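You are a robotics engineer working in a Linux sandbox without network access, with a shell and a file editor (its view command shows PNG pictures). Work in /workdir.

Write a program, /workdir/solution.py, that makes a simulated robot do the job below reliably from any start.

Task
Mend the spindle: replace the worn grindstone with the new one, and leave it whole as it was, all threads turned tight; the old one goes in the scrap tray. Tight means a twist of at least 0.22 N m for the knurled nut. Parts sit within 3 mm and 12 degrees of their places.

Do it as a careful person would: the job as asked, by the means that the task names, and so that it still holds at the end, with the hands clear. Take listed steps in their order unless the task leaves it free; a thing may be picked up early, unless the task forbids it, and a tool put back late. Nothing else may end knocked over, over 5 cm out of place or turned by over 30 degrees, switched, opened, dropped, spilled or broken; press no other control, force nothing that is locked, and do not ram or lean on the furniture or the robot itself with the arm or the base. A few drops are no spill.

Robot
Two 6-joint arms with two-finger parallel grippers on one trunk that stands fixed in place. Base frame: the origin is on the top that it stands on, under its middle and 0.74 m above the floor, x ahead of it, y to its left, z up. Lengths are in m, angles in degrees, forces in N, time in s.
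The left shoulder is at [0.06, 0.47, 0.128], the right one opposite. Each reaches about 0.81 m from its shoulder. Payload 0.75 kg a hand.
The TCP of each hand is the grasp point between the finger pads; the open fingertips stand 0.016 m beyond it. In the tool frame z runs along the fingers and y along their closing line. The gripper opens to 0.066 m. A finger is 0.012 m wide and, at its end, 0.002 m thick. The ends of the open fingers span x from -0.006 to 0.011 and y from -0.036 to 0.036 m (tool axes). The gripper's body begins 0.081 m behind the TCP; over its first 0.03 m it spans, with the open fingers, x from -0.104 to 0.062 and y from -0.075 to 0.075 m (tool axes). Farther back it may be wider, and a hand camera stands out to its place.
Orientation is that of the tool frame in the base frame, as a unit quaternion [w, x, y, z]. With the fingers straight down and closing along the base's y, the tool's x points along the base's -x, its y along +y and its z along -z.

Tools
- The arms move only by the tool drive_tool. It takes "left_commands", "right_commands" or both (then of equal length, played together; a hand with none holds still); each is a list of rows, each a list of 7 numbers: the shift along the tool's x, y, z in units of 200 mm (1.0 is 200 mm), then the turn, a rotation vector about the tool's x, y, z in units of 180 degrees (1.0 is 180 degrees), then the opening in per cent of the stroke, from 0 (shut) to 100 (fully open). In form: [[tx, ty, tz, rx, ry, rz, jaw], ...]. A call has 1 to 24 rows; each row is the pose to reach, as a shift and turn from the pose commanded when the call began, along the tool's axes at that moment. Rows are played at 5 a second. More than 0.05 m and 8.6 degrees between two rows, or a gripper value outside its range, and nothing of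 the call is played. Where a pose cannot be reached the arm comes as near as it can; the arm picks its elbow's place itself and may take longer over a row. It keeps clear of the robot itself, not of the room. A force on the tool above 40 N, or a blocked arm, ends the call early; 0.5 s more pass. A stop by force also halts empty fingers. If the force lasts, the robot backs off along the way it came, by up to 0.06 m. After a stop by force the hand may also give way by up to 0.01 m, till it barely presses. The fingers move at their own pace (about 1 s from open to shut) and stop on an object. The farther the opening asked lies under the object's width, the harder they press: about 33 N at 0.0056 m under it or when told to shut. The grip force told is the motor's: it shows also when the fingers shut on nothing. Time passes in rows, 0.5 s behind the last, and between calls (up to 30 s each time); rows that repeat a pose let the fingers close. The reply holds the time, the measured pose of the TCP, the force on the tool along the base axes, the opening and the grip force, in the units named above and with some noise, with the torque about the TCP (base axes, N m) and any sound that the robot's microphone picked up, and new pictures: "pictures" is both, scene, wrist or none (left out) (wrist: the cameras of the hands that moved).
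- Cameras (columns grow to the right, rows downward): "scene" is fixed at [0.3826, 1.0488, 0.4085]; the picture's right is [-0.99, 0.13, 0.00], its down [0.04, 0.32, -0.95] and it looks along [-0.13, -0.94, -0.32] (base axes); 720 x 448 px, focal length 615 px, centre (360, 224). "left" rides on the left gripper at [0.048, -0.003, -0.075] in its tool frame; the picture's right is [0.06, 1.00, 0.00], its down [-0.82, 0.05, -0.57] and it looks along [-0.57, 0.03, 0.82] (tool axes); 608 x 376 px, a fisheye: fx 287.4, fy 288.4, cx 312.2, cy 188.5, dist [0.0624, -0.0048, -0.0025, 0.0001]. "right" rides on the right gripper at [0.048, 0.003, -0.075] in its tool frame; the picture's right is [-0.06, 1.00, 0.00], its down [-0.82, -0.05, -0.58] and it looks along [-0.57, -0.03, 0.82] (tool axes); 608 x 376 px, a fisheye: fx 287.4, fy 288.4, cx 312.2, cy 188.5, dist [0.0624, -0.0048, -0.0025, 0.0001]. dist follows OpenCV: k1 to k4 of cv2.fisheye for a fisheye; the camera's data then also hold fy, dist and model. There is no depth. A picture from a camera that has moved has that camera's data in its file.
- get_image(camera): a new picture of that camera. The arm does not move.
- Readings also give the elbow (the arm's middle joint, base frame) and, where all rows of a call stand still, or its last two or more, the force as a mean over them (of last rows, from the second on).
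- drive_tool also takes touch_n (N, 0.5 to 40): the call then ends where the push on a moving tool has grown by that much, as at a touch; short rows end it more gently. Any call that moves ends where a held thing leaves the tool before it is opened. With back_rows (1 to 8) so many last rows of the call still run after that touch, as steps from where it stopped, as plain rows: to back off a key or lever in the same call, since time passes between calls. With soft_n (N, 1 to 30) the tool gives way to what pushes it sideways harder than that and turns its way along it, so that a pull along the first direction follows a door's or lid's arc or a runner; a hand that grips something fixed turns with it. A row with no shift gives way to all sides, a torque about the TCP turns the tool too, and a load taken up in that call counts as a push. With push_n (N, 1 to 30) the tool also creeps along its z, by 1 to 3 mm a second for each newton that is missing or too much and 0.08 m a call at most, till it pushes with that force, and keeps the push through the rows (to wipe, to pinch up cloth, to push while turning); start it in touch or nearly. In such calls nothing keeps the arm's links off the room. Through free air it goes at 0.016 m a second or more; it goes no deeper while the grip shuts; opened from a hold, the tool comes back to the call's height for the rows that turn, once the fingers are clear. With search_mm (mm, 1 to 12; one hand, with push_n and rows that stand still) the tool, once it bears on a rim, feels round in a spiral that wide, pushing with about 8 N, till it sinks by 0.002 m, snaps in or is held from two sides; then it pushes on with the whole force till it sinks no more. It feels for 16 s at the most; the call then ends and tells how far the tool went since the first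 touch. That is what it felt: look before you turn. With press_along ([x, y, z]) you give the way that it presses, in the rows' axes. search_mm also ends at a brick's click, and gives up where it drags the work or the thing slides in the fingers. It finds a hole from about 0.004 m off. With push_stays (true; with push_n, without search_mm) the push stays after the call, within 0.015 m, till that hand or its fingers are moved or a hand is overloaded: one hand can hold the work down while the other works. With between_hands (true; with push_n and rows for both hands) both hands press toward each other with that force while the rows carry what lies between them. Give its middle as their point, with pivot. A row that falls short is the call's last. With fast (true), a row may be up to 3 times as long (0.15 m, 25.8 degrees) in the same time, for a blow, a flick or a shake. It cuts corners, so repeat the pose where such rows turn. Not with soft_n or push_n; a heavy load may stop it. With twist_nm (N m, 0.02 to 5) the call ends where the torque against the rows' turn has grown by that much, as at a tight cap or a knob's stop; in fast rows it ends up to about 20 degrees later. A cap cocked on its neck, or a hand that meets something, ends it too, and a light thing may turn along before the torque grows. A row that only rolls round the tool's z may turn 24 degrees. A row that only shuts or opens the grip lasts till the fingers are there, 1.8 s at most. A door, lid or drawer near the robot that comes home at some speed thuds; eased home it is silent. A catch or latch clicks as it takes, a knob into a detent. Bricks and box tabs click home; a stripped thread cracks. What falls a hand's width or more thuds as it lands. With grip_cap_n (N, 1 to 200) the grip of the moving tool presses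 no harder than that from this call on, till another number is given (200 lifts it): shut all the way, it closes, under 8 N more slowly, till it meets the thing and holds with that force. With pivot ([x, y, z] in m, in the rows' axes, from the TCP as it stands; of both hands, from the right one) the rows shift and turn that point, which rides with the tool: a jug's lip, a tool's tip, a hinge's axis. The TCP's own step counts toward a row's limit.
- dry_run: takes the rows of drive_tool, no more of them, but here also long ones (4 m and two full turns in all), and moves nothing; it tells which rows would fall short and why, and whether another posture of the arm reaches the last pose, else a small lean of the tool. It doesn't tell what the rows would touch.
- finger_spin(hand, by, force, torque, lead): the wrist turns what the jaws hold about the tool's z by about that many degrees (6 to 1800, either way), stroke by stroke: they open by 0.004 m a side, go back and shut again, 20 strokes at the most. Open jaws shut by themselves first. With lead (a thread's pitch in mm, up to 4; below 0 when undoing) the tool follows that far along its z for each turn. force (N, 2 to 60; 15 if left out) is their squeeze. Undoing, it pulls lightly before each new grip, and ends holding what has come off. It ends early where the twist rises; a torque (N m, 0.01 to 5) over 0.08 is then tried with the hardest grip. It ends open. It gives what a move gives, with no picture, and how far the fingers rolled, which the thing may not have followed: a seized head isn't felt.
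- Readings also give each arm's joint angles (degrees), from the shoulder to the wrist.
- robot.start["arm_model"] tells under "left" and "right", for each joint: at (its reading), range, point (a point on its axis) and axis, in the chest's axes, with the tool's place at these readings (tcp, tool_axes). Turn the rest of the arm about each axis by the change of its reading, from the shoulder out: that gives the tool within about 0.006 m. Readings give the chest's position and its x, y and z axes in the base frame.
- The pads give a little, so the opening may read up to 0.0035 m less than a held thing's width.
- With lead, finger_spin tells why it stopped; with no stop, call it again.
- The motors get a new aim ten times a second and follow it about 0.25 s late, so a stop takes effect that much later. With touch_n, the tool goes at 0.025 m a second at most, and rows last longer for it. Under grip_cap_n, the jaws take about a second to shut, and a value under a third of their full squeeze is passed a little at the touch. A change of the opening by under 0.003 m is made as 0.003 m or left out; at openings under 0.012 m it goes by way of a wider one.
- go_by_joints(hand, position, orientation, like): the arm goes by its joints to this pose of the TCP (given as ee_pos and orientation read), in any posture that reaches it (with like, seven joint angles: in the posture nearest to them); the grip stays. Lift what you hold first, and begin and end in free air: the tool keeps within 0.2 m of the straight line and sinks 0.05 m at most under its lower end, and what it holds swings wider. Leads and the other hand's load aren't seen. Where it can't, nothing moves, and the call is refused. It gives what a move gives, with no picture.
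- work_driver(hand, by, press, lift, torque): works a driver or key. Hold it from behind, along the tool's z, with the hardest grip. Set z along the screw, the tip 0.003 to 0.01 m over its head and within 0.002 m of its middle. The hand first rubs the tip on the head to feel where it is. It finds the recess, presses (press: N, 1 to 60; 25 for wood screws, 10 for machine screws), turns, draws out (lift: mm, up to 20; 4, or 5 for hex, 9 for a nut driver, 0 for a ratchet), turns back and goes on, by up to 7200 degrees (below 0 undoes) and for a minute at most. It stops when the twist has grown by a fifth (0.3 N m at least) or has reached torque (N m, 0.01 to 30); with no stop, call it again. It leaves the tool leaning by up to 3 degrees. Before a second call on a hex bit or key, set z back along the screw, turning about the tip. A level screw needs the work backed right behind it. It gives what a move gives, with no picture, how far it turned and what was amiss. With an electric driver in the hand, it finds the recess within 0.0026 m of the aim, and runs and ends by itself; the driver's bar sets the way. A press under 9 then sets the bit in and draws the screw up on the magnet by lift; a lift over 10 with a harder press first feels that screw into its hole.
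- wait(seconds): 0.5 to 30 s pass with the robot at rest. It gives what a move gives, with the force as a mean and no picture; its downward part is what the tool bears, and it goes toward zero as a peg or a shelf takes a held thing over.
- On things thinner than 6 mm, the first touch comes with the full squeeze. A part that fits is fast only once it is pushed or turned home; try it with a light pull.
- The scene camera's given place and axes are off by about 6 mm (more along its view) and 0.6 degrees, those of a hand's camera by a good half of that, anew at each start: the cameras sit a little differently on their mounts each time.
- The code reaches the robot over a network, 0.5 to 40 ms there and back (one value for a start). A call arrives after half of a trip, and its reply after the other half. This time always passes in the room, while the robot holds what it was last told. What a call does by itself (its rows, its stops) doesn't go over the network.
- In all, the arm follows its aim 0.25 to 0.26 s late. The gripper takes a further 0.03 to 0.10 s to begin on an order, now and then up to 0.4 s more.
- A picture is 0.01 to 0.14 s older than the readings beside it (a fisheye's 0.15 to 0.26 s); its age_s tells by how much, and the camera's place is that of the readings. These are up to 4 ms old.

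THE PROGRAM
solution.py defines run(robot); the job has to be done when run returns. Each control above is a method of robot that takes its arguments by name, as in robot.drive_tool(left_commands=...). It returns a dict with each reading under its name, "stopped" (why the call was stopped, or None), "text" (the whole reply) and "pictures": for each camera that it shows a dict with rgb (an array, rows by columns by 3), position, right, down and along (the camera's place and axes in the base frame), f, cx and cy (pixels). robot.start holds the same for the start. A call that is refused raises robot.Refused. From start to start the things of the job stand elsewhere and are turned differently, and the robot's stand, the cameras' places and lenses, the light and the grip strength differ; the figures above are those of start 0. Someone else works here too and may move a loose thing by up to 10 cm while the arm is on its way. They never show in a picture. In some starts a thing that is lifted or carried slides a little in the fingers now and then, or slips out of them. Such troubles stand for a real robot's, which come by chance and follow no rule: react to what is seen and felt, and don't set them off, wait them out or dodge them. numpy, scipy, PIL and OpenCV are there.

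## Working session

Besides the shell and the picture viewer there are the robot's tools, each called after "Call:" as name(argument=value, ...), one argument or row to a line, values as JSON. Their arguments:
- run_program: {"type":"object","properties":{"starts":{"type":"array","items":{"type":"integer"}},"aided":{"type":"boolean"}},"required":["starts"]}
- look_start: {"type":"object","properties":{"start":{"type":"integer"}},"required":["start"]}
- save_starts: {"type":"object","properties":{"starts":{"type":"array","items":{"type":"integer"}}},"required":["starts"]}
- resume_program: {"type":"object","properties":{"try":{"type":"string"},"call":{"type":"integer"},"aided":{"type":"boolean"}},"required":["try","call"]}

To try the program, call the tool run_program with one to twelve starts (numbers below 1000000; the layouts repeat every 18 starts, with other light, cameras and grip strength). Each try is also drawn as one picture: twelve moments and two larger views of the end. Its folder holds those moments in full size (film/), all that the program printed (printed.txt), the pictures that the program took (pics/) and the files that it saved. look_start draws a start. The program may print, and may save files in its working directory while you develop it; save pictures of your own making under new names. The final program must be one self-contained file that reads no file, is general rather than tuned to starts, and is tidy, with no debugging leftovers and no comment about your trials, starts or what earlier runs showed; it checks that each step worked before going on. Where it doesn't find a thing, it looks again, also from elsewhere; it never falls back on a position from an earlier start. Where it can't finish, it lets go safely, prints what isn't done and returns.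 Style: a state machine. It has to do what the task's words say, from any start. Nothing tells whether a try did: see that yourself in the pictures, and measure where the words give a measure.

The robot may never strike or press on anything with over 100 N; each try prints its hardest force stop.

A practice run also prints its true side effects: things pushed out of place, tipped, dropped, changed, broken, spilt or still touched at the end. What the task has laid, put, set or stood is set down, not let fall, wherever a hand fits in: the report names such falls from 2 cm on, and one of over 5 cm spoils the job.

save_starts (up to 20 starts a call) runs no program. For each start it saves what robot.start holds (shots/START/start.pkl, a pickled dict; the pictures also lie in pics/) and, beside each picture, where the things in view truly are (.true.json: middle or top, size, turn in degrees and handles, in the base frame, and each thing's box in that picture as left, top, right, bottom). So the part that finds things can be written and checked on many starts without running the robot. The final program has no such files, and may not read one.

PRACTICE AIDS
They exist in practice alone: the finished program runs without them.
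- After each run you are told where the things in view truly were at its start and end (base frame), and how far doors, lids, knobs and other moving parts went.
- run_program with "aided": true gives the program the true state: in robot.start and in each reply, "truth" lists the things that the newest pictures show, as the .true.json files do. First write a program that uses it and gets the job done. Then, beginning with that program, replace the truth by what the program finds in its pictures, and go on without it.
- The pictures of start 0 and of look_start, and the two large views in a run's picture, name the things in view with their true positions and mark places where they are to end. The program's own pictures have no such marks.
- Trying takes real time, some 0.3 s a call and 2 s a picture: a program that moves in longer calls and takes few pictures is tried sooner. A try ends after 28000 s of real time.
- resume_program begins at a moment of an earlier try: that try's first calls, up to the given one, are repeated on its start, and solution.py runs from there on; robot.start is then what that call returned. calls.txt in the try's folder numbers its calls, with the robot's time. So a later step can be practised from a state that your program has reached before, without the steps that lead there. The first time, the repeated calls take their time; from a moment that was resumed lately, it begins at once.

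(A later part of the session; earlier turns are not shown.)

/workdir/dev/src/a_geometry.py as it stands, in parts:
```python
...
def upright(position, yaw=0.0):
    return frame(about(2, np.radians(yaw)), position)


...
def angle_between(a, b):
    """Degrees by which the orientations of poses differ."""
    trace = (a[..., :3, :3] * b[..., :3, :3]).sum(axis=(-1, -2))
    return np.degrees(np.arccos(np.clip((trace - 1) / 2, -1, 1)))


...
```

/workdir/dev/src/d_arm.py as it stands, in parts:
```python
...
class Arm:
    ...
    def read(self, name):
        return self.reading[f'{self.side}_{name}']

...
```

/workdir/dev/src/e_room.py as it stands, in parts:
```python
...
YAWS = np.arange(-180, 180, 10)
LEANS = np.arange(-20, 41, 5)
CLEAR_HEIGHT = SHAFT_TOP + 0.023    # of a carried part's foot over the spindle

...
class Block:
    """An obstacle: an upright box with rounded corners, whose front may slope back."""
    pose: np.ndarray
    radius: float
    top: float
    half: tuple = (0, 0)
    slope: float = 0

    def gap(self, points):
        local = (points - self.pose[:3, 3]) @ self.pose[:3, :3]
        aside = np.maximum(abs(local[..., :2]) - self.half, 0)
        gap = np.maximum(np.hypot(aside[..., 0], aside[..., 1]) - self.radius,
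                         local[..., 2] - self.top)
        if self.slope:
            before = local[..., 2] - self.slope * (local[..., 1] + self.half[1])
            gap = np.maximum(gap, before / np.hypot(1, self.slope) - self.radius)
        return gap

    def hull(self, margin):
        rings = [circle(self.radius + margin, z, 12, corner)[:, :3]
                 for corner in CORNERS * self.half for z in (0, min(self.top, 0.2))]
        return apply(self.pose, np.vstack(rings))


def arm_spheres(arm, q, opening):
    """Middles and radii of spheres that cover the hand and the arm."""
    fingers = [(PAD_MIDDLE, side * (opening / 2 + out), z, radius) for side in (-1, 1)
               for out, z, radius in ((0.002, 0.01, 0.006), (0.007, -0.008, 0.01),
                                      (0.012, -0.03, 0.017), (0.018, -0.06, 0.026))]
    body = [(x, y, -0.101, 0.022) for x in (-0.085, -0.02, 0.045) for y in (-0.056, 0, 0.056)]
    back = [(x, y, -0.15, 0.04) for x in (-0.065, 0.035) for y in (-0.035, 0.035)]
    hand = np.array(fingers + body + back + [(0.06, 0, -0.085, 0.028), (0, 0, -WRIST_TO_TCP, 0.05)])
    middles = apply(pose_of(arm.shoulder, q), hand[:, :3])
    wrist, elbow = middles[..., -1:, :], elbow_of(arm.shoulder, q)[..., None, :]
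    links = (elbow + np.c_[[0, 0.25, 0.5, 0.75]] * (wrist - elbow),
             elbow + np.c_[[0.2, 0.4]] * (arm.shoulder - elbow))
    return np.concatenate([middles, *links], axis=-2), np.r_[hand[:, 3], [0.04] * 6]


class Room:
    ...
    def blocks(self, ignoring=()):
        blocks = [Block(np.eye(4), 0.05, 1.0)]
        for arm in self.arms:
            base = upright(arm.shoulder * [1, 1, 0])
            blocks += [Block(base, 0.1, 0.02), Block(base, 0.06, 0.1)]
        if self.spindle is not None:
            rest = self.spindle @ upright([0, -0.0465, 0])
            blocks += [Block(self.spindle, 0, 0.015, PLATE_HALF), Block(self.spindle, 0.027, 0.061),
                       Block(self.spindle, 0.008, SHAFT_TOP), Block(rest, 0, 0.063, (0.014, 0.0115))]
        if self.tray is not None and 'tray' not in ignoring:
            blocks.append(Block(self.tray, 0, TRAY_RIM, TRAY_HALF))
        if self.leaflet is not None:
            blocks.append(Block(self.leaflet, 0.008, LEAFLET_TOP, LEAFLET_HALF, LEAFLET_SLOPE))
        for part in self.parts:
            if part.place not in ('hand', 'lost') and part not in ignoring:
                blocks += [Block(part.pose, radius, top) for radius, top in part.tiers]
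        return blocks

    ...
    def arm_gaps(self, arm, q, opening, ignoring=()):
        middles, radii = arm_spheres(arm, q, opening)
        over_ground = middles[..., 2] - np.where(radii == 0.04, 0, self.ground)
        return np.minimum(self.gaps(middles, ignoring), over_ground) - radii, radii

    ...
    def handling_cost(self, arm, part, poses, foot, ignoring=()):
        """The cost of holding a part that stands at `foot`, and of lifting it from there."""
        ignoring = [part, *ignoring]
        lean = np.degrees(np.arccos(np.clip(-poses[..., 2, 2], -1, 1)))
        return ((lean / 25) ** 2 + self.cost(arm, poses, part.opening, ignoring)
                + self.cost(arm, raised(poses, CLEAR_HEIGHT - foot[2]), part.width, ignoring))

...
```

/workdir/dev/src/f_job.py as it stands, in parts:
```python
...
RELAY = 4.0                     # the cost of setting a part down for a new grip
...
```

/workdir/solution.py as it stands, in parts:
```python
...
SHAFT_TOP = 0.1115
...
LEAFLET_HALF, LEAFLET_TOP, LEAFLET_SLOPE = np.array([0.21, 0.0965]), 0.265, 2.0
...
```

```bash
        for slant, turn in ((30, 0), (12, 0)):
            photo = self.look_at(self.worker, guard.foot + 0.05 * UP, slant, side + turn)
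            if not calibration.learn(self.worker, photo, guard.foot):
                if self.setbacks[State.GAUGE] < 2:
                    raise Setback('the spindle does not show clearly')
                self.setbacks[State.GAUGE] += 1
                return State.SURVEY
            guard.foot = calibration.spindle()[:3, 3] + PLATE_TOP * UP
            if not looks:
                looks = [view for view in self.views if calibration.learn(*view, guard.foot)]
            looks.append((self.worker, photo))
        spindle = calibration.spindle()
        guard.foot = spindle[:3, 3] + PLATE_TOP * UP
        yaws = heading(spindle[:3, 0]) + np.array([0, 180])
        fits = sum(guard_fit(arm.place_photo(photo), guard, guard.foot, yaws) for arm, photo in looks)
        guard.yaw = wrapped(yaws[np.argmax(fits)])
        room.spindle = upright(spindle[:3, 3], guard.yaw)
        for part in self.parts[:4]:
            part.foot = spindle[:3, 3] + part.seat * UP
        photos = [arm.place_photo(photo) for arm, photo in self.views + looks[-1:]
                  if arm in calibration.last_joints]
        self.place_tray(photos, room.tray[:2, 3], 0.09)
        known = [block.hull(0.012) for block in room.blocks()]
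        room.leaflet, room.ground = find_leaflet(photos, spindle[:3, 3], known), 0
        points = grid(np.arange(0, 0.6, 0.005), span(0.5, 0.005))
        bare = blur(bare_table(photos, spindle[:3, 3], points), 4) > 0.96
        room.spots = points[::4, ::4][bare[::4, ::4]]
        self.choose_stances()

    def guard_off(self):
        if self.guard.place != 'table':
            self.park(self.take(self.guard, 'table'), 'spindle')

    def nut_off(self):
        arm, nut = self.worker, self.nut
        if nut.place == 'spindle':
            if nut.home is None:
                self.take_hold(arm, nut, lambda: nut.grip(nut.foot, self.stroke[1], self.nut_lean))
                nut.home, nut.stance = arm.pose() @ arm.hold, arm.pose()
            for _ in range(int(1.6 * self.strokes_needed())):
                self.turn_nut(*self.stroke)
                if self.nut_rise() > 0.7 * THREAD_LENGTH and self.nut_comes_up():
                    break
            else:
                raise Setback('the nut does not come off')
            arm.load, nut.place = nut, 'hand'
            arm.move(0.02, pace=0.01)
        if nut.place != 'table':
            self.park(self.take(nut, 'table'), 'spindle')

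    def flange_off(self):
        if self.flange.place != 'table':
            self.park(self.take(self.flange, 'table'), 'spindle')

    def worn_out(self):
        worn = self.worn
        if worn.place != 'tray':
            arm = self.bring(worn, 'tray')
            self.let_go(arm, 'tray')
        self.check_tray()

    def new_in(self):
        self.new.home, self.new.stance = self.worn.home, self.worn.stance
        if self.new.place != 'spindle':
            self.let_go(self.bring(self.new, 'spindle'), 'spindle')
        self.check_seated(self.new)

    def flange_on(self):
        if self.flange.place != 'spindle':
            self.let_go(self.bring(self.flange, 'spindle'), 'spindle')
        self.check_seated(self.flange)

    def nut_on(self):
        nut = self.nut
        if nut.place != 'spindle':
            arm = self.bring(nut, 'spindle')
            nut.foot = (arm.pose() @ arm.hold)[:3, 3]
            self.roll_nut(self.stroke[0] - self.stroke[1])
            if self.nut_comes_up():
                arm.move(0.01)
                raise Setback('the nut has not caught the thread')
            arm.load, nut.place = None, 'spindle'

    def nut_down(self):
        for _ in range(int(1.6 * self.strokes_needed())):
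            if self.turn_nut(*self.stroke[::-1], twist_nm=0.2):
                if self.nut_rise() < 0.003:
                    return
                self.turn_nut(*self.stroke)
                raise Setback('the nut binds above its seat')
        raise Setback('the nut does not come to its seat')

    def nut_tight(self):
        arm, nut = self.worker, self.nut
        self.grip_nut(self.stroke[1])
        at_rest, twist, straining = arm.twist(), 0, 0
        for _ in range(25):
            arm.move(0, -1.2, nut.foot)
            twist = max(twist, at_rest - arm.twist())
            straining += twist > 0.15
            if twist >= FIRM or straining > 7:
                break
        arm.move(0, 1.0, nut.foot)
        arm.set_fingers(nut.opening)
        if not straining:
            return State.NUT_DOWN
        if twist < TIGHT:
            raise Setback(f'the nut took only {twist:.2f} N m')
        self.check_seated(nut)

    def guard_on(self):
        if self.guard.place != 'spindle':
            self.let_go(self.bring(self.guard, 'spindle'), 'spindle')

    def check(self):
        guard = self.guard
        self.face_guard(self.worker)
        off = distance(guard.foot, self.room.spindle[:3, 3])
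        turned = abs(wrapped(guard.yaw - heading(self.room.spindle[:3, 0])))
        if turned > 7:
            self.setbacks[State.GUARD_ON] += 1
            print(f'The guard is {1000 * off:.1f} mm off and turned by {turned:.0f} degrees')

    # ------------------------------------------------------------------------------ looking

    def go(self, arm, pose):
        for other in self.arms:
            if other is not arm:
                self.retire(other)
        self.room.travel(arm, pose)

    def retire(self, arm):
        if np.linalg.norm((arm.pose() - arm.rest_pose)[:3, 3]) > 0.07:
            self.room.travel(arm, arm.rest_pose)

    def look_costs(self, arm, point, slant=0, side=None):
        """Tool poses that show a point, best from `slant` degrees toward the heading `side`."""
        sights = SIGHTS_PAST_LOAD if arm.load else SIGHTS
        poses = hand_pose(point, YAWS, np.c_[np.arange(-30, 41, 10)], sights[:, None, None])
        eye = (poses @ arm.mount)[..., :3, 3] - point
        askew = np.degrees(np.arctan2(distance(eye, [0, 0]), eye[..., 2])) - slant
        costs = self.room.cost(arm, poses) + (askew / 20) ** 2 + 2 * np.linalg.norm(eye, axis=-1)
        costs += angle_between(poses, arm.pose()) / 200
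        if side is not None:
            costs += (wrapped(heading(eye) - side) / 50) ** 2
        return poses, costs

    def look_at(self, arm, point, slant=0, side=None):
        poses, costs = self.look_costs(arm, point, slant, side)
        self.go(arm, poses[cheapest(costs)])
        photo = arm.photo()
        if arm.load:
            mask_part(photo, arm.load, arm.pose() @ arm.hold)
        return photo

    def spot(self, photo, part, near, reach):
        """Look for a part in a photo, and note where it stands.  Returns whether it is there."""
        others = [other.foot for other in self.parts
                  if other is not part and other.place in ('table', 'tray')]
        for score, pose in part_guesses(photo, part, near, reach):
            if score > 0.22 and all(distance(pose[:3, 3], foot) > 0.02 for foot in others):
                pose, quality = fit_part(photo, part, pose, spread(0.1, [0.002, 0.002, 0.003]))
                if quality > 0.3:
                    part.foot = pose[:3, 3]
                    return True
        return False

    def seek(self, part):
        """Find a part that is not where it was: look there, then farther and farther around."""
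        last = part.foot * [1, 1, 0]
        part.place = 'lost'
        rings = [circle(r, 0, count)[:, :3] for r, count in ((0, 1), (0.15, 5), (0.3, 9))]
        for point in last + np.vstack(rings):
            costs = [self.look_costs(arm, point)[1].min() + 0.5 * (arm is not self.worker)
                     for arm in self.arms]
            if min(costs) < 8:
                photo = self.look_at(self.arms[np.argmin(costs)], point)
                if self.spot(photo, part, point, 0.2):
                    part.place = 'table'
                    return
        raise Setback(f'the {part.name} is not to be seen')

    def place_tray(self, photos, near, reach):
        pose, share = max((find_tray(photo, near, reach) for photo in photos), key=lambda f: f[1])
        if share < 0.6:
            raise Setback('the tray was not seen')
        self.room.tray = pose

    def face_guard(self, arm):
        """Look at the guard's open side, to learn how it is turned."""
        guard, yaws = self.guard, np.arange(-180, 180)
        for turn in (0, 120, -120):
            photo = self.look_at(arm, guard.foot + 0.05 * UP, 32, guard.yaw - 90 + turn)
            if not self.spot(photo, guard, guard.foot, 0.12):
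                self.seek(guard)
                continue
            fits = guard_fit(photo, guard, guard.foot, yaws)
            best = np.argmax(fits)
            if fits[best] - fits[abs(wrapped(yaws - yaws[best])) > 15].max() > 1.5:
                guard.yaw = yaws[best]
                return
        raise Setback('the open side of the guard does not show')

    def check_seated(self, part):
        pass

    def check_tray(self):
        pass

    # ----------------------------------------------------------------------------- planning

    def grip_costs(self, arm, part, foot, ignoring=()):
        """The cost of each grip on a part at a place, indexed [lean, yaw]."""
        poses = part.grip(foot, YAWS, np.c_[LEANS])
        return self.room.handling_cost(arm, part, poses, foot, ignoring)

    def onward_costs(self, arm, part, goal):
        """For each grip on a part as it stands, the cost of reaching its goal with that grip."""
        costs = np.zeros((len(LEANS), len(YAWS)))
        if goal == 'tray':
            foot = self.room.tray[:3, 3] + TRAY_FLOOR * UP
            return costs + self.grip_costs(arm, part, foot, ['tray']).min(axis=1, keepdims=True)
        if goal == 'spindle':
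            if arm is not self.worker:
                return costs + np.inf
            turn = heading(part.home[:3, 0]) - part.yaw if part is self.guard else 0
            poses = part.grip(part.home[:3, 3], YAWS + turn, np.c_[LEANS])
            fitting = self.fitting_costs(part, poses)
            return fitting if part is self.guard else costs + fitting.min(axis=1, keepdims=True)
        return costs

    def fitting_costs(self, part, poses):
        """The aim at the spindle is best with the hand as it was when the part came off."""
        cost = self.room.handling_cost(self.worker, part, poses, part.home[:3, 3], self.parts[:4])
        return np.where(np.isfinite(cost), angle_between(poses, part.stance) / 4, np.inf)

    def choose_stances(self):
        """Decide how the hand is to hold each part on the spindle."""
        arm, stack = self.worker, self.parts[:4]
        costs = {part: self.grip_costs(arm, part, part.foot, stack) for part in stack}
        for onward in (self.onward_costs(arm, self.worn, 'tray'),
                       self.grip_costs(arm, self.new, self.new.foot)):
            costs[self.worn] += np.minimum(onward.min(axis=1, keepdims=True), RELAY)
        for part in stack:
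            lean, yaw = cheapest(costs[part])
            part.stance = part.grip(part.foot, YAWS[yaw], LEANS[lean])
        steps = np.arange(5, 15)
        strokes = np.array([np.mean([np.roll(costs[self.nut], -k, axis=1) for k in range(n + 1)],
                                    axis=0) + 20 / n for n in steps])
        length, lean, yaw = cheapest(strokes)
        self.stroke, self.nut_lean = (YAWS[yaw], YAWS[yaw] + 10 * steps[length]), LEANS[lean]

    def choose_grip(self, part, goal):
        """The arm, yaw and lean with which to take a part from the table."""
        costs = [self.grip_costs(arm, part, part.foot, self.support(part))
                 + np.minimum(self.onward_costs(arm, part, goal), 2 * RELAY) for arm in self.arms]
        arm, lean, yaw = cheapest(np.array(costs))
        return self.arms[arm], YAWS[yaw], LEANS[lean]

    def support(self, part):
        return ['tray'] if distance(part.foot, self.room.tray[:3, 3]) < TRAY_HALF[0] else []

    def choose_spot(self, arm, goal):
        """The pose in which to park the load, so that it can be taken on to its goal."""
        room, part = self.room, arm.load
        spots = room.spots[room.gaps(room.spots) > part.radius + 0.025]
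        spots = spots[distance(spots, part.foot) > 0.04 * (part.foot[2] < 0.01)]
        costs = 4 * distance(spots, room.spindle[:3, 3])
        for other in self.parts:
            if other is not part and other.place != 'lost':
                wanted = 0.19 if self.guard in (part, other) else 0.12
                costs += 15 * np.maximum(wanted - distance(spots, other.foot), 0)
        costs += 15 * np.maximum(0.1 + 0.7 * part.height - distance(spots, room.tray[:3, 3]), 0)
        onward = [self.onward_costs(each, part, goal).min(axis=1) for each in self.arms]
        best = (np.inf, None)
        for k in np.argsort(costs):
            if costs[k] > best[0] - 1:
                break
            poses = upright(spots[k], YAWS)
            here = costs[k] + room.handling_cost(arm, part, poses @ inverse(arm.hold), spots[k])
            if here.min() < best[0]:
                here += min((self.grip_costs(each, part, spots[k]).min(axis=1) + later).min()
                            for each, later in zip(self.arms, onward) if np.isfinite(later).any())
                best = min(best, (here.min(), poses[np.argmin(here)]), key=lambda found: found[0])
        if best[1] is None:
            raise Setback(f'there is no place to set the {part.name} down')
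        return best[1]

    # ----------------------------------------------------------------------------- handling

    def take(self, part, goal):
        """Get a part into a hand, wherever it is.  Returns the arm that has it."""
        for _ in range(6):
            if part.place == 'hand':
                return next(arm for arm in self.arms if arm.load is part)
            if part.place == 'lost':
                self.seek(part)
            if part.place == 'spindle':
                arm, stance, foot = self.worker, part.stance, part.foot
                part.yaw = part.yaw if part is self.guard else heading(-stance[:3, 0])
                self.take_hold(arm, part, lambda: upright(part.foot - foot) @ stance)
                if part.home is None:
                    part.home, part.stance = arm.pose() @ arm.hold, arm.pose()
            else:
                if part is self.guard:
                    self.face_guard(self.worker)
                arm, yaw, lean = self.choose_grip(part, goal)
                part.yaw = part.yaw if part is self.guard else yaw
                if not self.take_hold(arm, part, lambda: part.grip(part.foot, yaw, lean)):
                    continue
            arm.load, part.place = part, 'hand'
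            arm.move(CLEAR_HEIGHT - part.foot[2] if part.foot[2] > 0.01 else 0.03, pace=0.012)
        raise Setback(f'the {part.name} keeps getting away')

    def take_hold(self, arm, part, grip):
        """Close the fingers on a part.  Returns False if it turns out to stand elsewhere.

        `grip` gives the tool pose for the part's place as it is known at the moment."""
        clear, start = part.bite + 0.006, part.foot
        self.go(arm, raised(grip(), clear + 0.04))
        for reach in (0.12, 0.03, 0.03, 0.03):
            before, on_spindle = part.foot, part.place == 'spindle'
            if not self.spot(arm.photo(), part, part.foot, 0.012 if on_spindle else reach):
                if on_spindle:
                    raise Setback(f'the {part.name} does not show on the spindle')
                part.place = 'lost'
                return False
            if distance(part.foot, start) > 0.025:
                return False
            if reach < 0.1 and distance(part.foot, before) < 0.0015:
                break
            arm.opening = part.opening
            arm.settle(raised(grip(), clear))
        if arm.lower(grip()) and arm.height() - grip()[2, 3] > 0.0035:
            raise Setback(f'the fingers do not get round the {part.name}')
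        arm.set_fingers(0)
        if not arm.grips(part):
            raise Setback(f'the fingers have not closed on the {part.name}')
        arm.hold = inverse(arm.pose()) @ part.pose
        self.check_hold(arm, part)
        return True

    def check_hold(self, arm, part):
        """Measure how a part sits between the fingers."""
        photo, tool = arm.photo(), arm.pose()
        pose, quality = fit_part(photo, part, tool @ arm.hold, spread(0.1, 0.002), search=8)
        if quality < 0.3 or not arm.grips(part):
            raise Setback(f'the {part.name} does not sit well in the hand')
        arm.hold = inverse(tool) @ pose

    def bring(self, part, goal):
        """Carry a part till it bears on its goal.  Returns the arm, which still holds it."""
        for _ in range(3):
            arm = self.take(part, goal)
            if self.fit_on(arm) if goal == 'spindle' else self.lay_in_tray(arm):
                return arm
            self.park(arm, goal)
        raise Setback(f'no hand gets the {part.name} to the {goal}')

    def fit_on(self, arm):
        """Lower the load onto the spindle.  Returns False if it needs another grip for that."""
        part = arm.load
        homes = part.home[None] if part is self.guard else upright(part.home[:3, 3], YAWS)
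        costs = self.fitting_costs(part, homes @ inverse(arm.hold))
        if arm is not self.worker or costs.min() > 2 * RELAY:
            return False
        home = homes[cheapest(costs)]
        top = SHAFT_TOP + (0.003 if part is self.guard else 0) - part.seat
        end = THREAD_LENGTH if part is self.nut else 0
        for shift in np.r_[np.zeros((1, 3)), circle(0.0016, 0, 5)[:, :3]]:
            self.go(arm, raised(home, CLEAR_HEIGHT - part.seat) @ inverse(arm.hold))
            self.check_hold(arm, part)
            seated = upright(shift) @ home @ inverse(arm.hold)
            arm.settle(raised(seated, top + 0.005))
            held_up = arm.lower(raised(seated, end - 0.008))
            above = arm.height() - seated[2, 3] - end
            if held_up and abs(above) < 0.004:
                return True
            arm.move(CLEAR_HEIGHT - part.seat - end - above, pace=0.012)
        raise Setback(f'the {part.name} does not go onto the spindle')

    def lay_in_tray(self, arm):
        """Lower the load into the tray.  Returns False if it needs another grip for that."""
        room = self.room
        for look in (False, True):
            if look:
                photo = self.look_at(arm, room.tray[:3, 3])
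                self.place_tray([photo], room.tray[:2, 3], 0.15)
            foot = room.tray[:3, 3] + TRAY_FLOOR * UP
            poses = upright(foot, YAWS)
            costs = room.handling_cost(arm, arm.load, poses @ inverse(arm.hold), foot, ['tray'])
            if costs.min() > 2 * RELAY:
                return False
        self.set_down(arm, poses[cheapest(costs)])
        return True

    def park(self, arm, goal):
        self.set_down(arm, self.choose_spot(arm, goal))
        self.let_go(arm, 'table')

    def set_down(self, arm, pose):
        """Lower the load till it stands."""
        self.go(arm, raised(pose, 0.045) @ inverse(arm.hold))
        self.check_hold(arm, arm.load)
        standing = pose @ inverse(arm.hold)
        arm.settle(raised(standing, 0.03))
        if not arm.lower(raised(standing, -0.018)) or arm.height() - standing[2, 3] > 0.011:
            arm.load.foot = pose[:3, 3]
            raise Setback(f'the {arm.load.name} does not come to stand')

    def let_go(self, arm, place):
        part, pose = arm.load, arm.pose() @ arm.hold
        arm.set_fingers(part.opening)
        arm.load, part.place, part.foot, part.yaw = None, place, pose[:3, 3], heading(pose[:3, 0])
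        arm.move(part.bite + 0.025, pace=0.012)

    # ------------------------------------------------------------------------------ the nut

    def strokes_needed(self):
        return 360 * THREAD_LENGTH / PITCH / (self.stroke[1] - self.stroke[0])

    def nut_rise(self):
        return self.nut.foot[2] - self.nut.home[2, 3]

    def grip_nut(self, yaw):
        """Bring the open fingers round the nut at a yaw, centre them and close them."""
        arm, nut = self.worker, self.nut

        def grip():
            return nut.grip(nut.foot, yaw, self.nut_lean)

        if np.linalg.norm((arm.pose() - grip())[:3, 3]) > 0.012:
            self.take_hold(arm, nut, grip)
            return
        arm.set_fingers(nut.opening)
        middle = np.mean(self.stroke)
        now = middle + wrapped(heading(-arm.pose()[:3, 0]) - middle)
        arm.move(0, yaw - now, nut.foot, rest=1)
        pose, quality = fit_part(arm.photo(), nut, nut.pose, spread(0.1, 0.001), search=6)
        if quality < 0.3:
            raise Setback('the nut does not show between the fingers')
        nut.foot = pose[:3, 3]
        for _ in range(3):
            if np.linalg.norm((arm.pose() - grip())[:3, 3]) < 0.001:
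                break
            arm.steer(grip())
        arm.set_fingers(0)
        if not arm.grips(nut):
            raise Setback('the fingers have not closed on the nut')
        arm.hold = inverse(arm.pose()) @ upright(nut.foot, yaw)

    def roll_nut(self, degrees, **options):
        """Turn the gripped nut along its thread.  Returns whether the twist ended the turn."""
        arm, before = self.worker, self.worker.pose()
        stopped = arm.move(PITCH * degrees / 360, degrees, self.nut.foot, **options)
        turned = np.sign(degrees) * angle_between(before, arm.pose())
        self.nut.foot = self.nut.foot + PITCH * turned / 360 * UP
        return stopped

    def turn_nut(self, start, end, **options):
        self.grip_nut(start)
        return self.roll_nut(end - start, **options)

    def nut_comes_up(self):
        """Pull lightly at the gripped nut."""
        arm = self.worker
        aim, slack, height, force = arm.aim, arm.slack, arm.height(), arm.read('wrist_force')[2]
        for _ in range(4):
            arm.move(0.003)
            if arm.height() - height > 0.0035:
                return True
            if force - arm.read('wrist_force')[2] > 14:
                break
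        arm.drive([aim])
        arm.slack = slack
        return False


def run(robot):
    Job(robot).run()
E
cat > dev/t_plan.py <<'E'
"""offline planning check with true layouts"""
from lib import *
from t_cal import Fake
import time
def layout(s):
    T={}
    for f in glob.glob(f'/workdir/shots/{s}/pics/*.true.json'):
        for t in json.load(open(f))['things']:
            if 'centre' in t: T[t['name']]=t
    D=pickle.load(open('/tmp/surv.pkl','rb'))
    if s in D: T={**D[s][2],**T}
    return T
def setup(s):
    T=layout(s); j=Job(Fake(s)); r=j.room; P=lambda n: upright(np.r_[T[n]['centre'][:2],0],T[n]['yaw'])
    r.spindle=P('wheel guard'); r.tray=P('scrap tray'); r.leaflet=P('leaflet') if 'leaflet' in T else upright([.43,.02,0],-135); r.ground=0
    for p in j.parts[:4]: p.foot=r.spindle[:3,3]+p.seat*UP
    j.guard.yaw=T['wheel guard']['yaw']; j.new.foot=P('new grindstone')[:3,3]; j.new.place='table'
    pts=grid(np.arange(0,.6,.02),span(.5,.02)).reshape(-1,3); loc=apply(inverse(r.spindle),pts)
    r.spots=pts[(loc[:,1]>-.3)&(loc[:,1]<.45)]
    j.worker=min(j.arms,key=lambda a:distance(a.shoulder,j.guard.foot)); return j
def desc(p): return f"{heading(-p[:3,0]):.0f}/{np.degrees(np.arcsin(p[2,0])):.0f}"
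def take(j,p,goal):
    if p.place=='spindle':
        arm=j.worker; g=p.stance
        if p is not j.guard: p.yaw=heading(-g[:3,0])
        p.home=p.pose
    else:
        arm,yaw,lean=j.choose_grip(p,goal); g=p.grip(p.foot,yaw,lean)
        if p is not j.guard: p.yaw=yaw
    arm.hold=inverse(g)@p.pose; arm.load=p; p.place='hand'; return arm,f'{arm.side[0]}{desc(g)}'
def park(j,arm,goal):
    P=j.choose_spot(arm,goal); p=arm.load; p.foot=P[:3,3]; p.yaw=heading(P[:3,0]); p.place='table'; arm.load=None
    return f'>({P[0,3]:.2f},{P[1,3]:.2f})'
if __name__=='__main__':
  for s in map(int,sys.argv[1:]) if sys.argv[1:] else range(18):
    j=setup(s); t0=time.time(); j.choose_stances(); j.nut.stance=j.nut.grip(j.nut.foot,j.stroke[1],j.nut_lean)
    o=f'{s:2d} stroke {j.stroke[0]}..{j.stroke[1]}/{j.nut_lean}'
    try:
        for p in (j.guard,j.nut,j.flange):
            a,d=take(j,p,'table'); o+=f' {p.name[0].upper()}:{d}'+park(j,a,'spindle')
        for p,goal in ((j.worn,'tray'),(j.new,'spindle'),(j.flange,'spindle'),(j.nut,'spindle'),(j.guard,'spindle')):
            if p is j.new: p.home,p.stance=j.worn.home,j.worn.stance
            o+=f' {p.name[:3]}:'
            for k in range(3):
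                a,d=take(j,p,goal); o+=d
                if goal=='tray':
                    foot=j.room.tray[:3,3]+.004*UP; c=j.room.handling_cost(a,p,upright(foot,YAWS)@inverse(a.hold),foot,['tray']).min()
                else:
                    homes=p.home[None] if p is j.guard else upright(p.home[:3,3],YAWS); foot=p.home[:3,3]
                    c=j.fitting_costs(p,homes@inverse(a.hold)).min() if a is j.worker else np.inf
                if c<=2*RELAY: o+=f'[{c:.1f}]'; p.place=goal; p.foot=foot; a.load=None; break
                o+=park(j,a,goal)
    except Setback as e: o+=' !!'+str(e)
    print(o,f'{time.time()-t0:.1f}s')
E
python3 dev/t_plan.py
```

```text
 0 stroke -130..10/0 G:l-60/-0>(0.18,0.36) N:l10/-0>(0.36,0.28) F:l-60/-0>(0.34,0.46) wor:l-60/-10[0.2] new:l-150/-10[0.0] fla:l-10/-0[0.0] nut:l20/-0[0.0] gua:l-40/-0[1.3] 2.2s
 1 stroke -140..0/0 G:l-70/-0>(0.38,0.18) N:l-0/-0>(0.22,0.36) F:l-70/-0>(0.24,0.48) wor:l-70/5[0.0] new:l-170/5[0.0] fla:l20/-0[0.0] nut:l-20/-0[0.0] gua:l-40/-0[1.3] 3.1s
 2 stroke -130..10/0 G:l-60/-0>(0.44,0.20) N:l10/-0>(0.22,0.34) F:l-60/-0>(0.12,0.30) wor:l-60/-5[0.0] new:l-110/-5[0.0] fla:l-50/-0[0.0] nut:l-20/-0[0.0] gua:l-40/-0[1.3] 4.3s
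 3 stroke -70..40/20 G:r-10/15>(0.28,-0.14) N:r40/20>(0.28,0.06) F:r-10/15>(0.28,-0.34) wor:r-10/15[0.4] new:l-60/5>(0.38,0.02)r-180/15[0.0] fla:r20/15[0.0] nut:r-40/20[0.0] gua:r50/15[0.0] 10.2s
 4 stroke -60..80/10 G:l-10/10>(0.34,0.10) N:l80/10>(0.30,0.30) F:l-10/10>(0.20,-0.06) wor:l-10/10>(0.30,-0.06)r10/-0[0.0] new:l-30/10[0.0] fla:l10/10[0.0] nut:l-30/10[0.0] gua:l-110/10[0.0] 10.1s
 5 stroke -130..10/0 G:l-60/-0>(0.44,0.18) N:l10/-0>(0.22,0.02) F:l-60/-0>(0.14,0.28) wor:l-60/20[0.6] new:l-20/20[0.0] fla:l-110/-0[0.0] nut:l-80/-0[0.0] gua:l-40/-0[1.3] 4.5s
 6 stroke -60..80/10 G:l-10/10>(0.34,0.10) N:l80/10>(0.32,0.30) F:l-10/10>(0.20,-0.06) wor:l-10/10>(0.30,-0.06)r10/-0[0.0] new:l-40/10[0.0] fla:l10/10[0.0] nut:l-30/10[0.0] gua:l-110/10[0.0] 9.5s
 7 stroke -130..10/0 G:l-60/-0>(0.18,0.36) N:l10/-0>(0.36,0.28) F:l-60/-0>(0.34,0.46) wor:l-60/5[0.0] new:l40/20[3.7] fla:l-10/-0[0.0] nut:l20/-0[0.0] gua:l-40/-0[1.3] 2.4s
 8 stroke -130..10/0 G:l-60/-0>(0.18,0.36) N:l10/-0>(0.36,0.28) F:l-60/-0>(0.48,0.24) wor:l-60/5[0.0] new:l20/20[3.7] fla:l-30/-0[0.0] nut:l20/-0[0.0] gua:l-40/-0[1.3] 2.8s
 9 stroke -60..80/10 G:l-10/10>(0.34,0.10) N:l80/10>(0.12,0.28) F:l-10/10>(0.20,-0.06) wor:l-10/10>(0.30,-0.06)r10/-0[0.0] new:l-40/10[0.0] fla:l10/10[0.0] nut:l-20/10[0.0] gua:l-110/10[0.0] 8.3s
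10 stroke -130..10/0 G:l-60/-0>(0.18,0.36) N:l10/-0>(0.36,0.28) F:l-60/-0>(0.34,0.46) wor:l-60/15[0.4] new:l30/15[0.0] fla:l-10/-0[0.0] nut:l20/-0[0.0] gua:l-40/-0[1.3] 2.2s
11 stroke -80..60/5 G:l-50/5>(0.10,0.28) N:l60/5>(0.28,0.20) F:l-50/5>(0.26,0.38) wor:l-50/5[0.0] new:r-20/40>(0.14,-0.06)l50/20[3.7] fla:l-40/5[0.0] nut:l20/5[0.0] gua:l10/5[1.2] 3.8s
12 stroke -130..10/0 G:l-60/-0>(0.18,0.36) N:l10/-0>(0.24,0.02) F:l-60/-0>(0.36,0.28) wor:l-60/20[0.7] new:l-10/20[0.0] fla:l50/-0[0.0] nut:l-110/-0[0.0] gua:l-40/-0[1.3] 2.1s
13 stroke -90..50/10 G:r-30/10>(0.20,-0.24) N:r50/10>(0.32,-0.04) F:r-30/10>(0.42,-0.12) wor:r-30/10[0.2] new:l-70/-5>(0.32,0.04)r-60/10[0.0] fla:r60/10[0.0] nut:r30/10[0.0] gua:r60/10[1.2] 4.2s
14 stroke -130..10/0 G:l-60/-0>(0.18,0.36) N:l10/-0>(0.36,0.28) F:l-60/-0>(0.20,0.04) wor:l-60/5[0.0] new:r-60/30>(0.12,0.10)l20/10[1.3] fla:l-120/-0[0.0] nut:l20/-0[0.0] gua:l-40/-0[1.3] 4.0s
15 stroke -60..80/10 G:l-10/10>(0.34,0.10) N:l80/10>(0.22,0.28) F:l-10/10>(0.20,-0.06) wor:l-10/10>(0.30,-0.06)r10/-0[0.0] new:l-10/10[0.0] fla:l10/10[0.0] nut:l-50/10[0.0] gua:l-110/10[0.0] 10.6s
16 stroke -130..10/0 G:l-60/-0>(0.18,0.36) N:l10/-0>(0.36,0.28) F:l-60/-0>(0.20,0.04) wor:l-60/5[0.1] new:l20/30[6.3] fla:l-120/-0[0.0] nut:l30/-0[0.0] gua:l-40/-0[1.3] 2.2s
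17 stroke -10..130/-15 G:r60/-15>(0.44,-0.50) N:r130/-15>(0.38,-0.20) F:r60/-15>(0.58,-0.50) wor:r70/-20>(0.58,-0.40)r30/-15[4.6] new:l10/30 !!there is no place to set the new stone down 7.2s
```

```bash
cd /workdir; python3 - <<'E'
p='/workdir/dev/src/e_room.py'; s=open(p).read()
s=s.replace('''"""An obstacle: an upright box with rounded corners, whose front may slope back."""''','''"""An obstacle: an upright box with rounded corners, or a wedge with its ridge along x."""''')
s=s.replace("    slope: float = 0\n","    ridge: float = None         # where the wedge is highest, along y\n")
s=s.replace('''        if self.slope:
            before = local[..., 2] - self.slope * (local[..., 1] + self.half[1])
            gap = np.maximum(gap, before / np.hypot(1, self.slope) - self.radius)
''','''        for side in (-1, 1) if self.ridge else ():
            normal = np.array([0, side * self.top, self.half[1] - side * self.ridge])
            beyond = (local - [0, self.ridge, self.top]) @ normal / np.linalg.norm(normal)
            gap = np.maximum(gap, beyond - self.radius)
''')
s=s.replace("blocks.append(Block(self.leaflet, 0.008, LEAFLET_TOP, LEAFLET_HALF, LEAFLET_SLOPE))","ridge = LEAFLET_TOP / LEAFLET_SLOPE - LEAFLET_HALF[1]\n            blocks.append(Block(self.leaflet, 0.005, LEAFLET_TOP, LEAFLET_HALF, ridge))")
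s=s.replace("Block(base, 0.06, 0.1)","Block(base, 0.075, 0.18)")
s=s.replace('''    return np.concatenate([middles, *links], axis=-2), np.r_[hand[:, 3], [0.04] * 6]''','''    return np.concatenate([middles, *links], axis=-2), np.r_[hand[:, 3], [LINK_RADIUS] * 6]''')
s=s.replace("np.where(radii == 0.04, 0, self.ground)","np.where(radii == LINK_RADIUS, 0, self.ground)")
s=s.replace("CLEAR_HEIGHT = SHAFT_TOP","LINK_RADIUS = 0.035\nCLEAR_HEIGHT = SHAFT_TOP")
s=s.replace('''        lean = np.degrees(np.arccos(np.clip(-poses[..., 2, 2], -1, 1)))
        return ((lean / 25) ** 2 + self.cost''','''        lean = np.degrees(np.arcsin(poses[..., 2, 0]))
        return ((lean / np.where(lean < 0, 12, 22)) ** 2 + self.cost''')
open(p,'w').write(s)
p='/workdir/dev/src/f_job.py'; s=open(p).read()
s=s.replace('''            costs[self.worn] += np.minimum(onward.min(axis=1, keepdims=True), RELAY)''','''            least = onward.min(axis=1, keepdims=True)
            costs[self.worn] += np.minimum(least, min(least.min(), 2 * RELAY) + RELAY)''')
s=s.replace("poses = upright(spots[k], YAWS)","poses = upright(spots[k], part.yaw + YAWS)")
s=s.replace("angle_between(poses, part.stance) / 4, np.inf)","(angle_between(poses, part.stance) / 4.5) ** 2, np.inf)")
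open(p,'w').write(s)
p='/workdir/dev/t_plan.py'; s=open(p).read()
open(p,'w').write(s)
E
python3 dev/t_plan.py
```

```text
 0 stroke -130..10/0 G:l-60/-0>(0.18,0.36) N:l10/-0>(0.36,0.28) F:l-60/-0>(0.34,0.46) wor:l-60/5[0.1] new:l50/5[0.0] fla:l-10/-0[0.0] nut:l20/-0[0.0] gua:l10/-0[0.0] 2.3s
 1 stroke -140..0/0 G:l-70/-0>(0.38,0.18) N:l-0/-0>(0.24,0.34) F:l-70/-0>(0.26,0.46) wor:l-70/5[0.1] new:l-160/5[0.0] fla:l-30/-0[0.0] nut:l10/-0[0.0] gua:l-40/-0[0.0] 3.0s
 2 stroke -130..10/0 G:l-60/-0>(0.44,0.18) N:l10/-0>(0.22,0.34) F:l-60/-0>(0.34,0.34) wor:l-60/-0[0.0] new:l-90/-0[0.0] fla:l30/-0[0.0] nut:l-20/-0[0.0] gua:l-40/-0[0.0] 4.0s
 3 stroke -70..40/20 G:r-10/15>(0.28,-0.14) N:r40/20>(0.28,0.06) F:r-10/15>(0.28,-0.34) wor:r-10/15[0.5] new:l-60/5>(0.38,0.02)r-180/15[0.0] fla:r20/15[0.0] nut:r-40/20[0.0] gua:r50/15[0.0] 12.4s
 4 stroke -60..80/10 G:l-10/10>(0.34,0.10) N:l80/10>(0.30,0.30) F:l-10/10>(0.20,-0.06) wor:l-10/10>(0.30,-0.06)r10/-0[0.0] new:l-30/10[0.0] fla:l10/10[0.0] nut:l-30/10[0.0] gua:l-110/10[0.0] 10.5s
 5 stroke -130..10/0 G:l-60/-0>(0.44,0.18) N:l10/-0>(0.22,0.02) F:l-60/-0>(0.14,0.28) wor:l-60/20[0.8] new:l-20/20[0.0] fla:l-110/-0[0.0] nut:l-80/-0[0.0] gua:l-40/-0[0.0] 4.5s
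 6 stroke -60..80/10 G:l-10/10>(0.34,0.10) N:l80/10>(0.32,0.30) F:l-10/10>(0.20,-0.06) wor:l-10/10>(0.30,-0.06)r10/-0[0.0] new:l-40/10[0.0] fla:l10/10[0.0] nut:l-30/10[0.0] gua:l-110/10[0.0] 10.4s
 7 stroke -130..10/0 G:l-60/-0>(0.18,0.36) N:l10/-0>(0.36,0.28) F:l-60/-0>(0.34,0.46) wor:l-50/20[0.8] new:l30/20[0.0] fla:l-10/-0[0.0] nut:l20/-0[0.0] gua:l10/-0[0.0] 2.7s
 8 stroke -130..10/0 G:l-60/-0>(0.18,0.36) N:l10/-0>(0.36,0.28) F:l-60/-0>(0.48,0.24) wor:l-120/25[1.3] new:l-0/25[0.0] fla:l-30/-0[0.0] nut:l20/-0[0.0] gua:l10/-0[0.0] 3.0s
 9 stroke -60..80/10 G:l-10/10>(0.34,0.10) N:l80/10>(0.12,0.28) F:l-10/10>(0.20,-0.06) wor:l-10/10>(0.30,-0.06)r10/-0[0.0] new:l-40/10[0.0] fla:l10/10[0.0] nut:l-20/10[0.0] gua:l-110/10[0.0] 9.5s
10 stroke -130..10/0 G:l-60/-0>(0.18,0.36) N:l10/-0>(0.36,0.28) F:l-60/-0>(0.34,0.46) wor:l-60/15[0.5] new:l30/15[0.0] fla:l-10/-0[0.0] nut:l20/-0[0.0] gua:l10/-0[0.0] 2.4s
11 stroke -80..60/5 G:l-50/5>(0.10,0.28) N:l60/5>(0.28,0.20) F:l-50/5>(0.26,0.38) wor:l-50/5[0.1] new:r-20/40>(0.14,-0.06)r-80/20>(0.14,-0.10)r-60/15>(0.14,-0.06) fla:l-40/5[0.0] nut:l20/5[0.0] gua:l10/5[0.0] 7.5s
12 stroke -130..10/0 G:l-60/-0>(0.18,0.36) N:l10/-0>(0.24,0.02) F:l-60/-0>(0.36,0.28) wor:l-60/20[0.8] new:l-10/20[0.0] fla:l50/-0[0.0] nut:l-110/-0[0.0] gua:l10/-0[0.0] 2.2s
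13 stroke -80..60/10 G:r-10/5>(0.20,-0.24) N:r60/10>(0.32,-0.02) F:r-10/5>(0.36,-0.12) wor:r10/10[0.2] new:l-70/-0>(0.30,0.06)r-80/10[0.0] fla:r110/5[0.0] nut:r30/10[0.0] gua:r60/5[0.0] 4.5s
14 stroke -130..10/0 G:l-60/-0>(0.18,0.36) N:l10/-0>(0.36,0.28) F:l-60/-0>(0.20,0.04) wor:l-50/30[1.9] new:l40/30[0.0] fla:l-120/-0[0.0] nut:l20/-0[0.0] gua:l10/-0[0.0] 2.3s
15 stroke -60..80/10 G:l-10/10>(0.34,0.10) N:l80/10>(0.22,0.28) F:l-10/10>(0.20,-0.06) wor:l-10/10>(0.30,-0.06)r10/-0[0.0] new:l-10/10[0.0] fla:l10/10[0.0] nut:l-50/10[0.0] gua:l-110/10[0.0] 11.0s
16 stroke -130..10/0 G:l-60/-0>(0.18,0.36) N:l10/-0>(0.36,0.28) F:l-60/-0>(0.20,0.04) wor:l-100/30[1.9] new:l20/30[0.0] fla:l-120/-0[0.0] nut:l30/-0[0.0] gua:l10/-0[0.0] 2.1s
17 stroke -10..130/0 G:r60/-0>(0.42,-0.18) N:r130/-0>(0.44,-0.50) F:r60/-0>(0.58,-0.50) wor:r60/-0[1.1] new:l10/30>(0.18,0.02)r110/-5[1.2] fla:r-10/-0[0.0] nut:r-10/-0[0.0] gua:r40/-0[0.0] 7.1s
```

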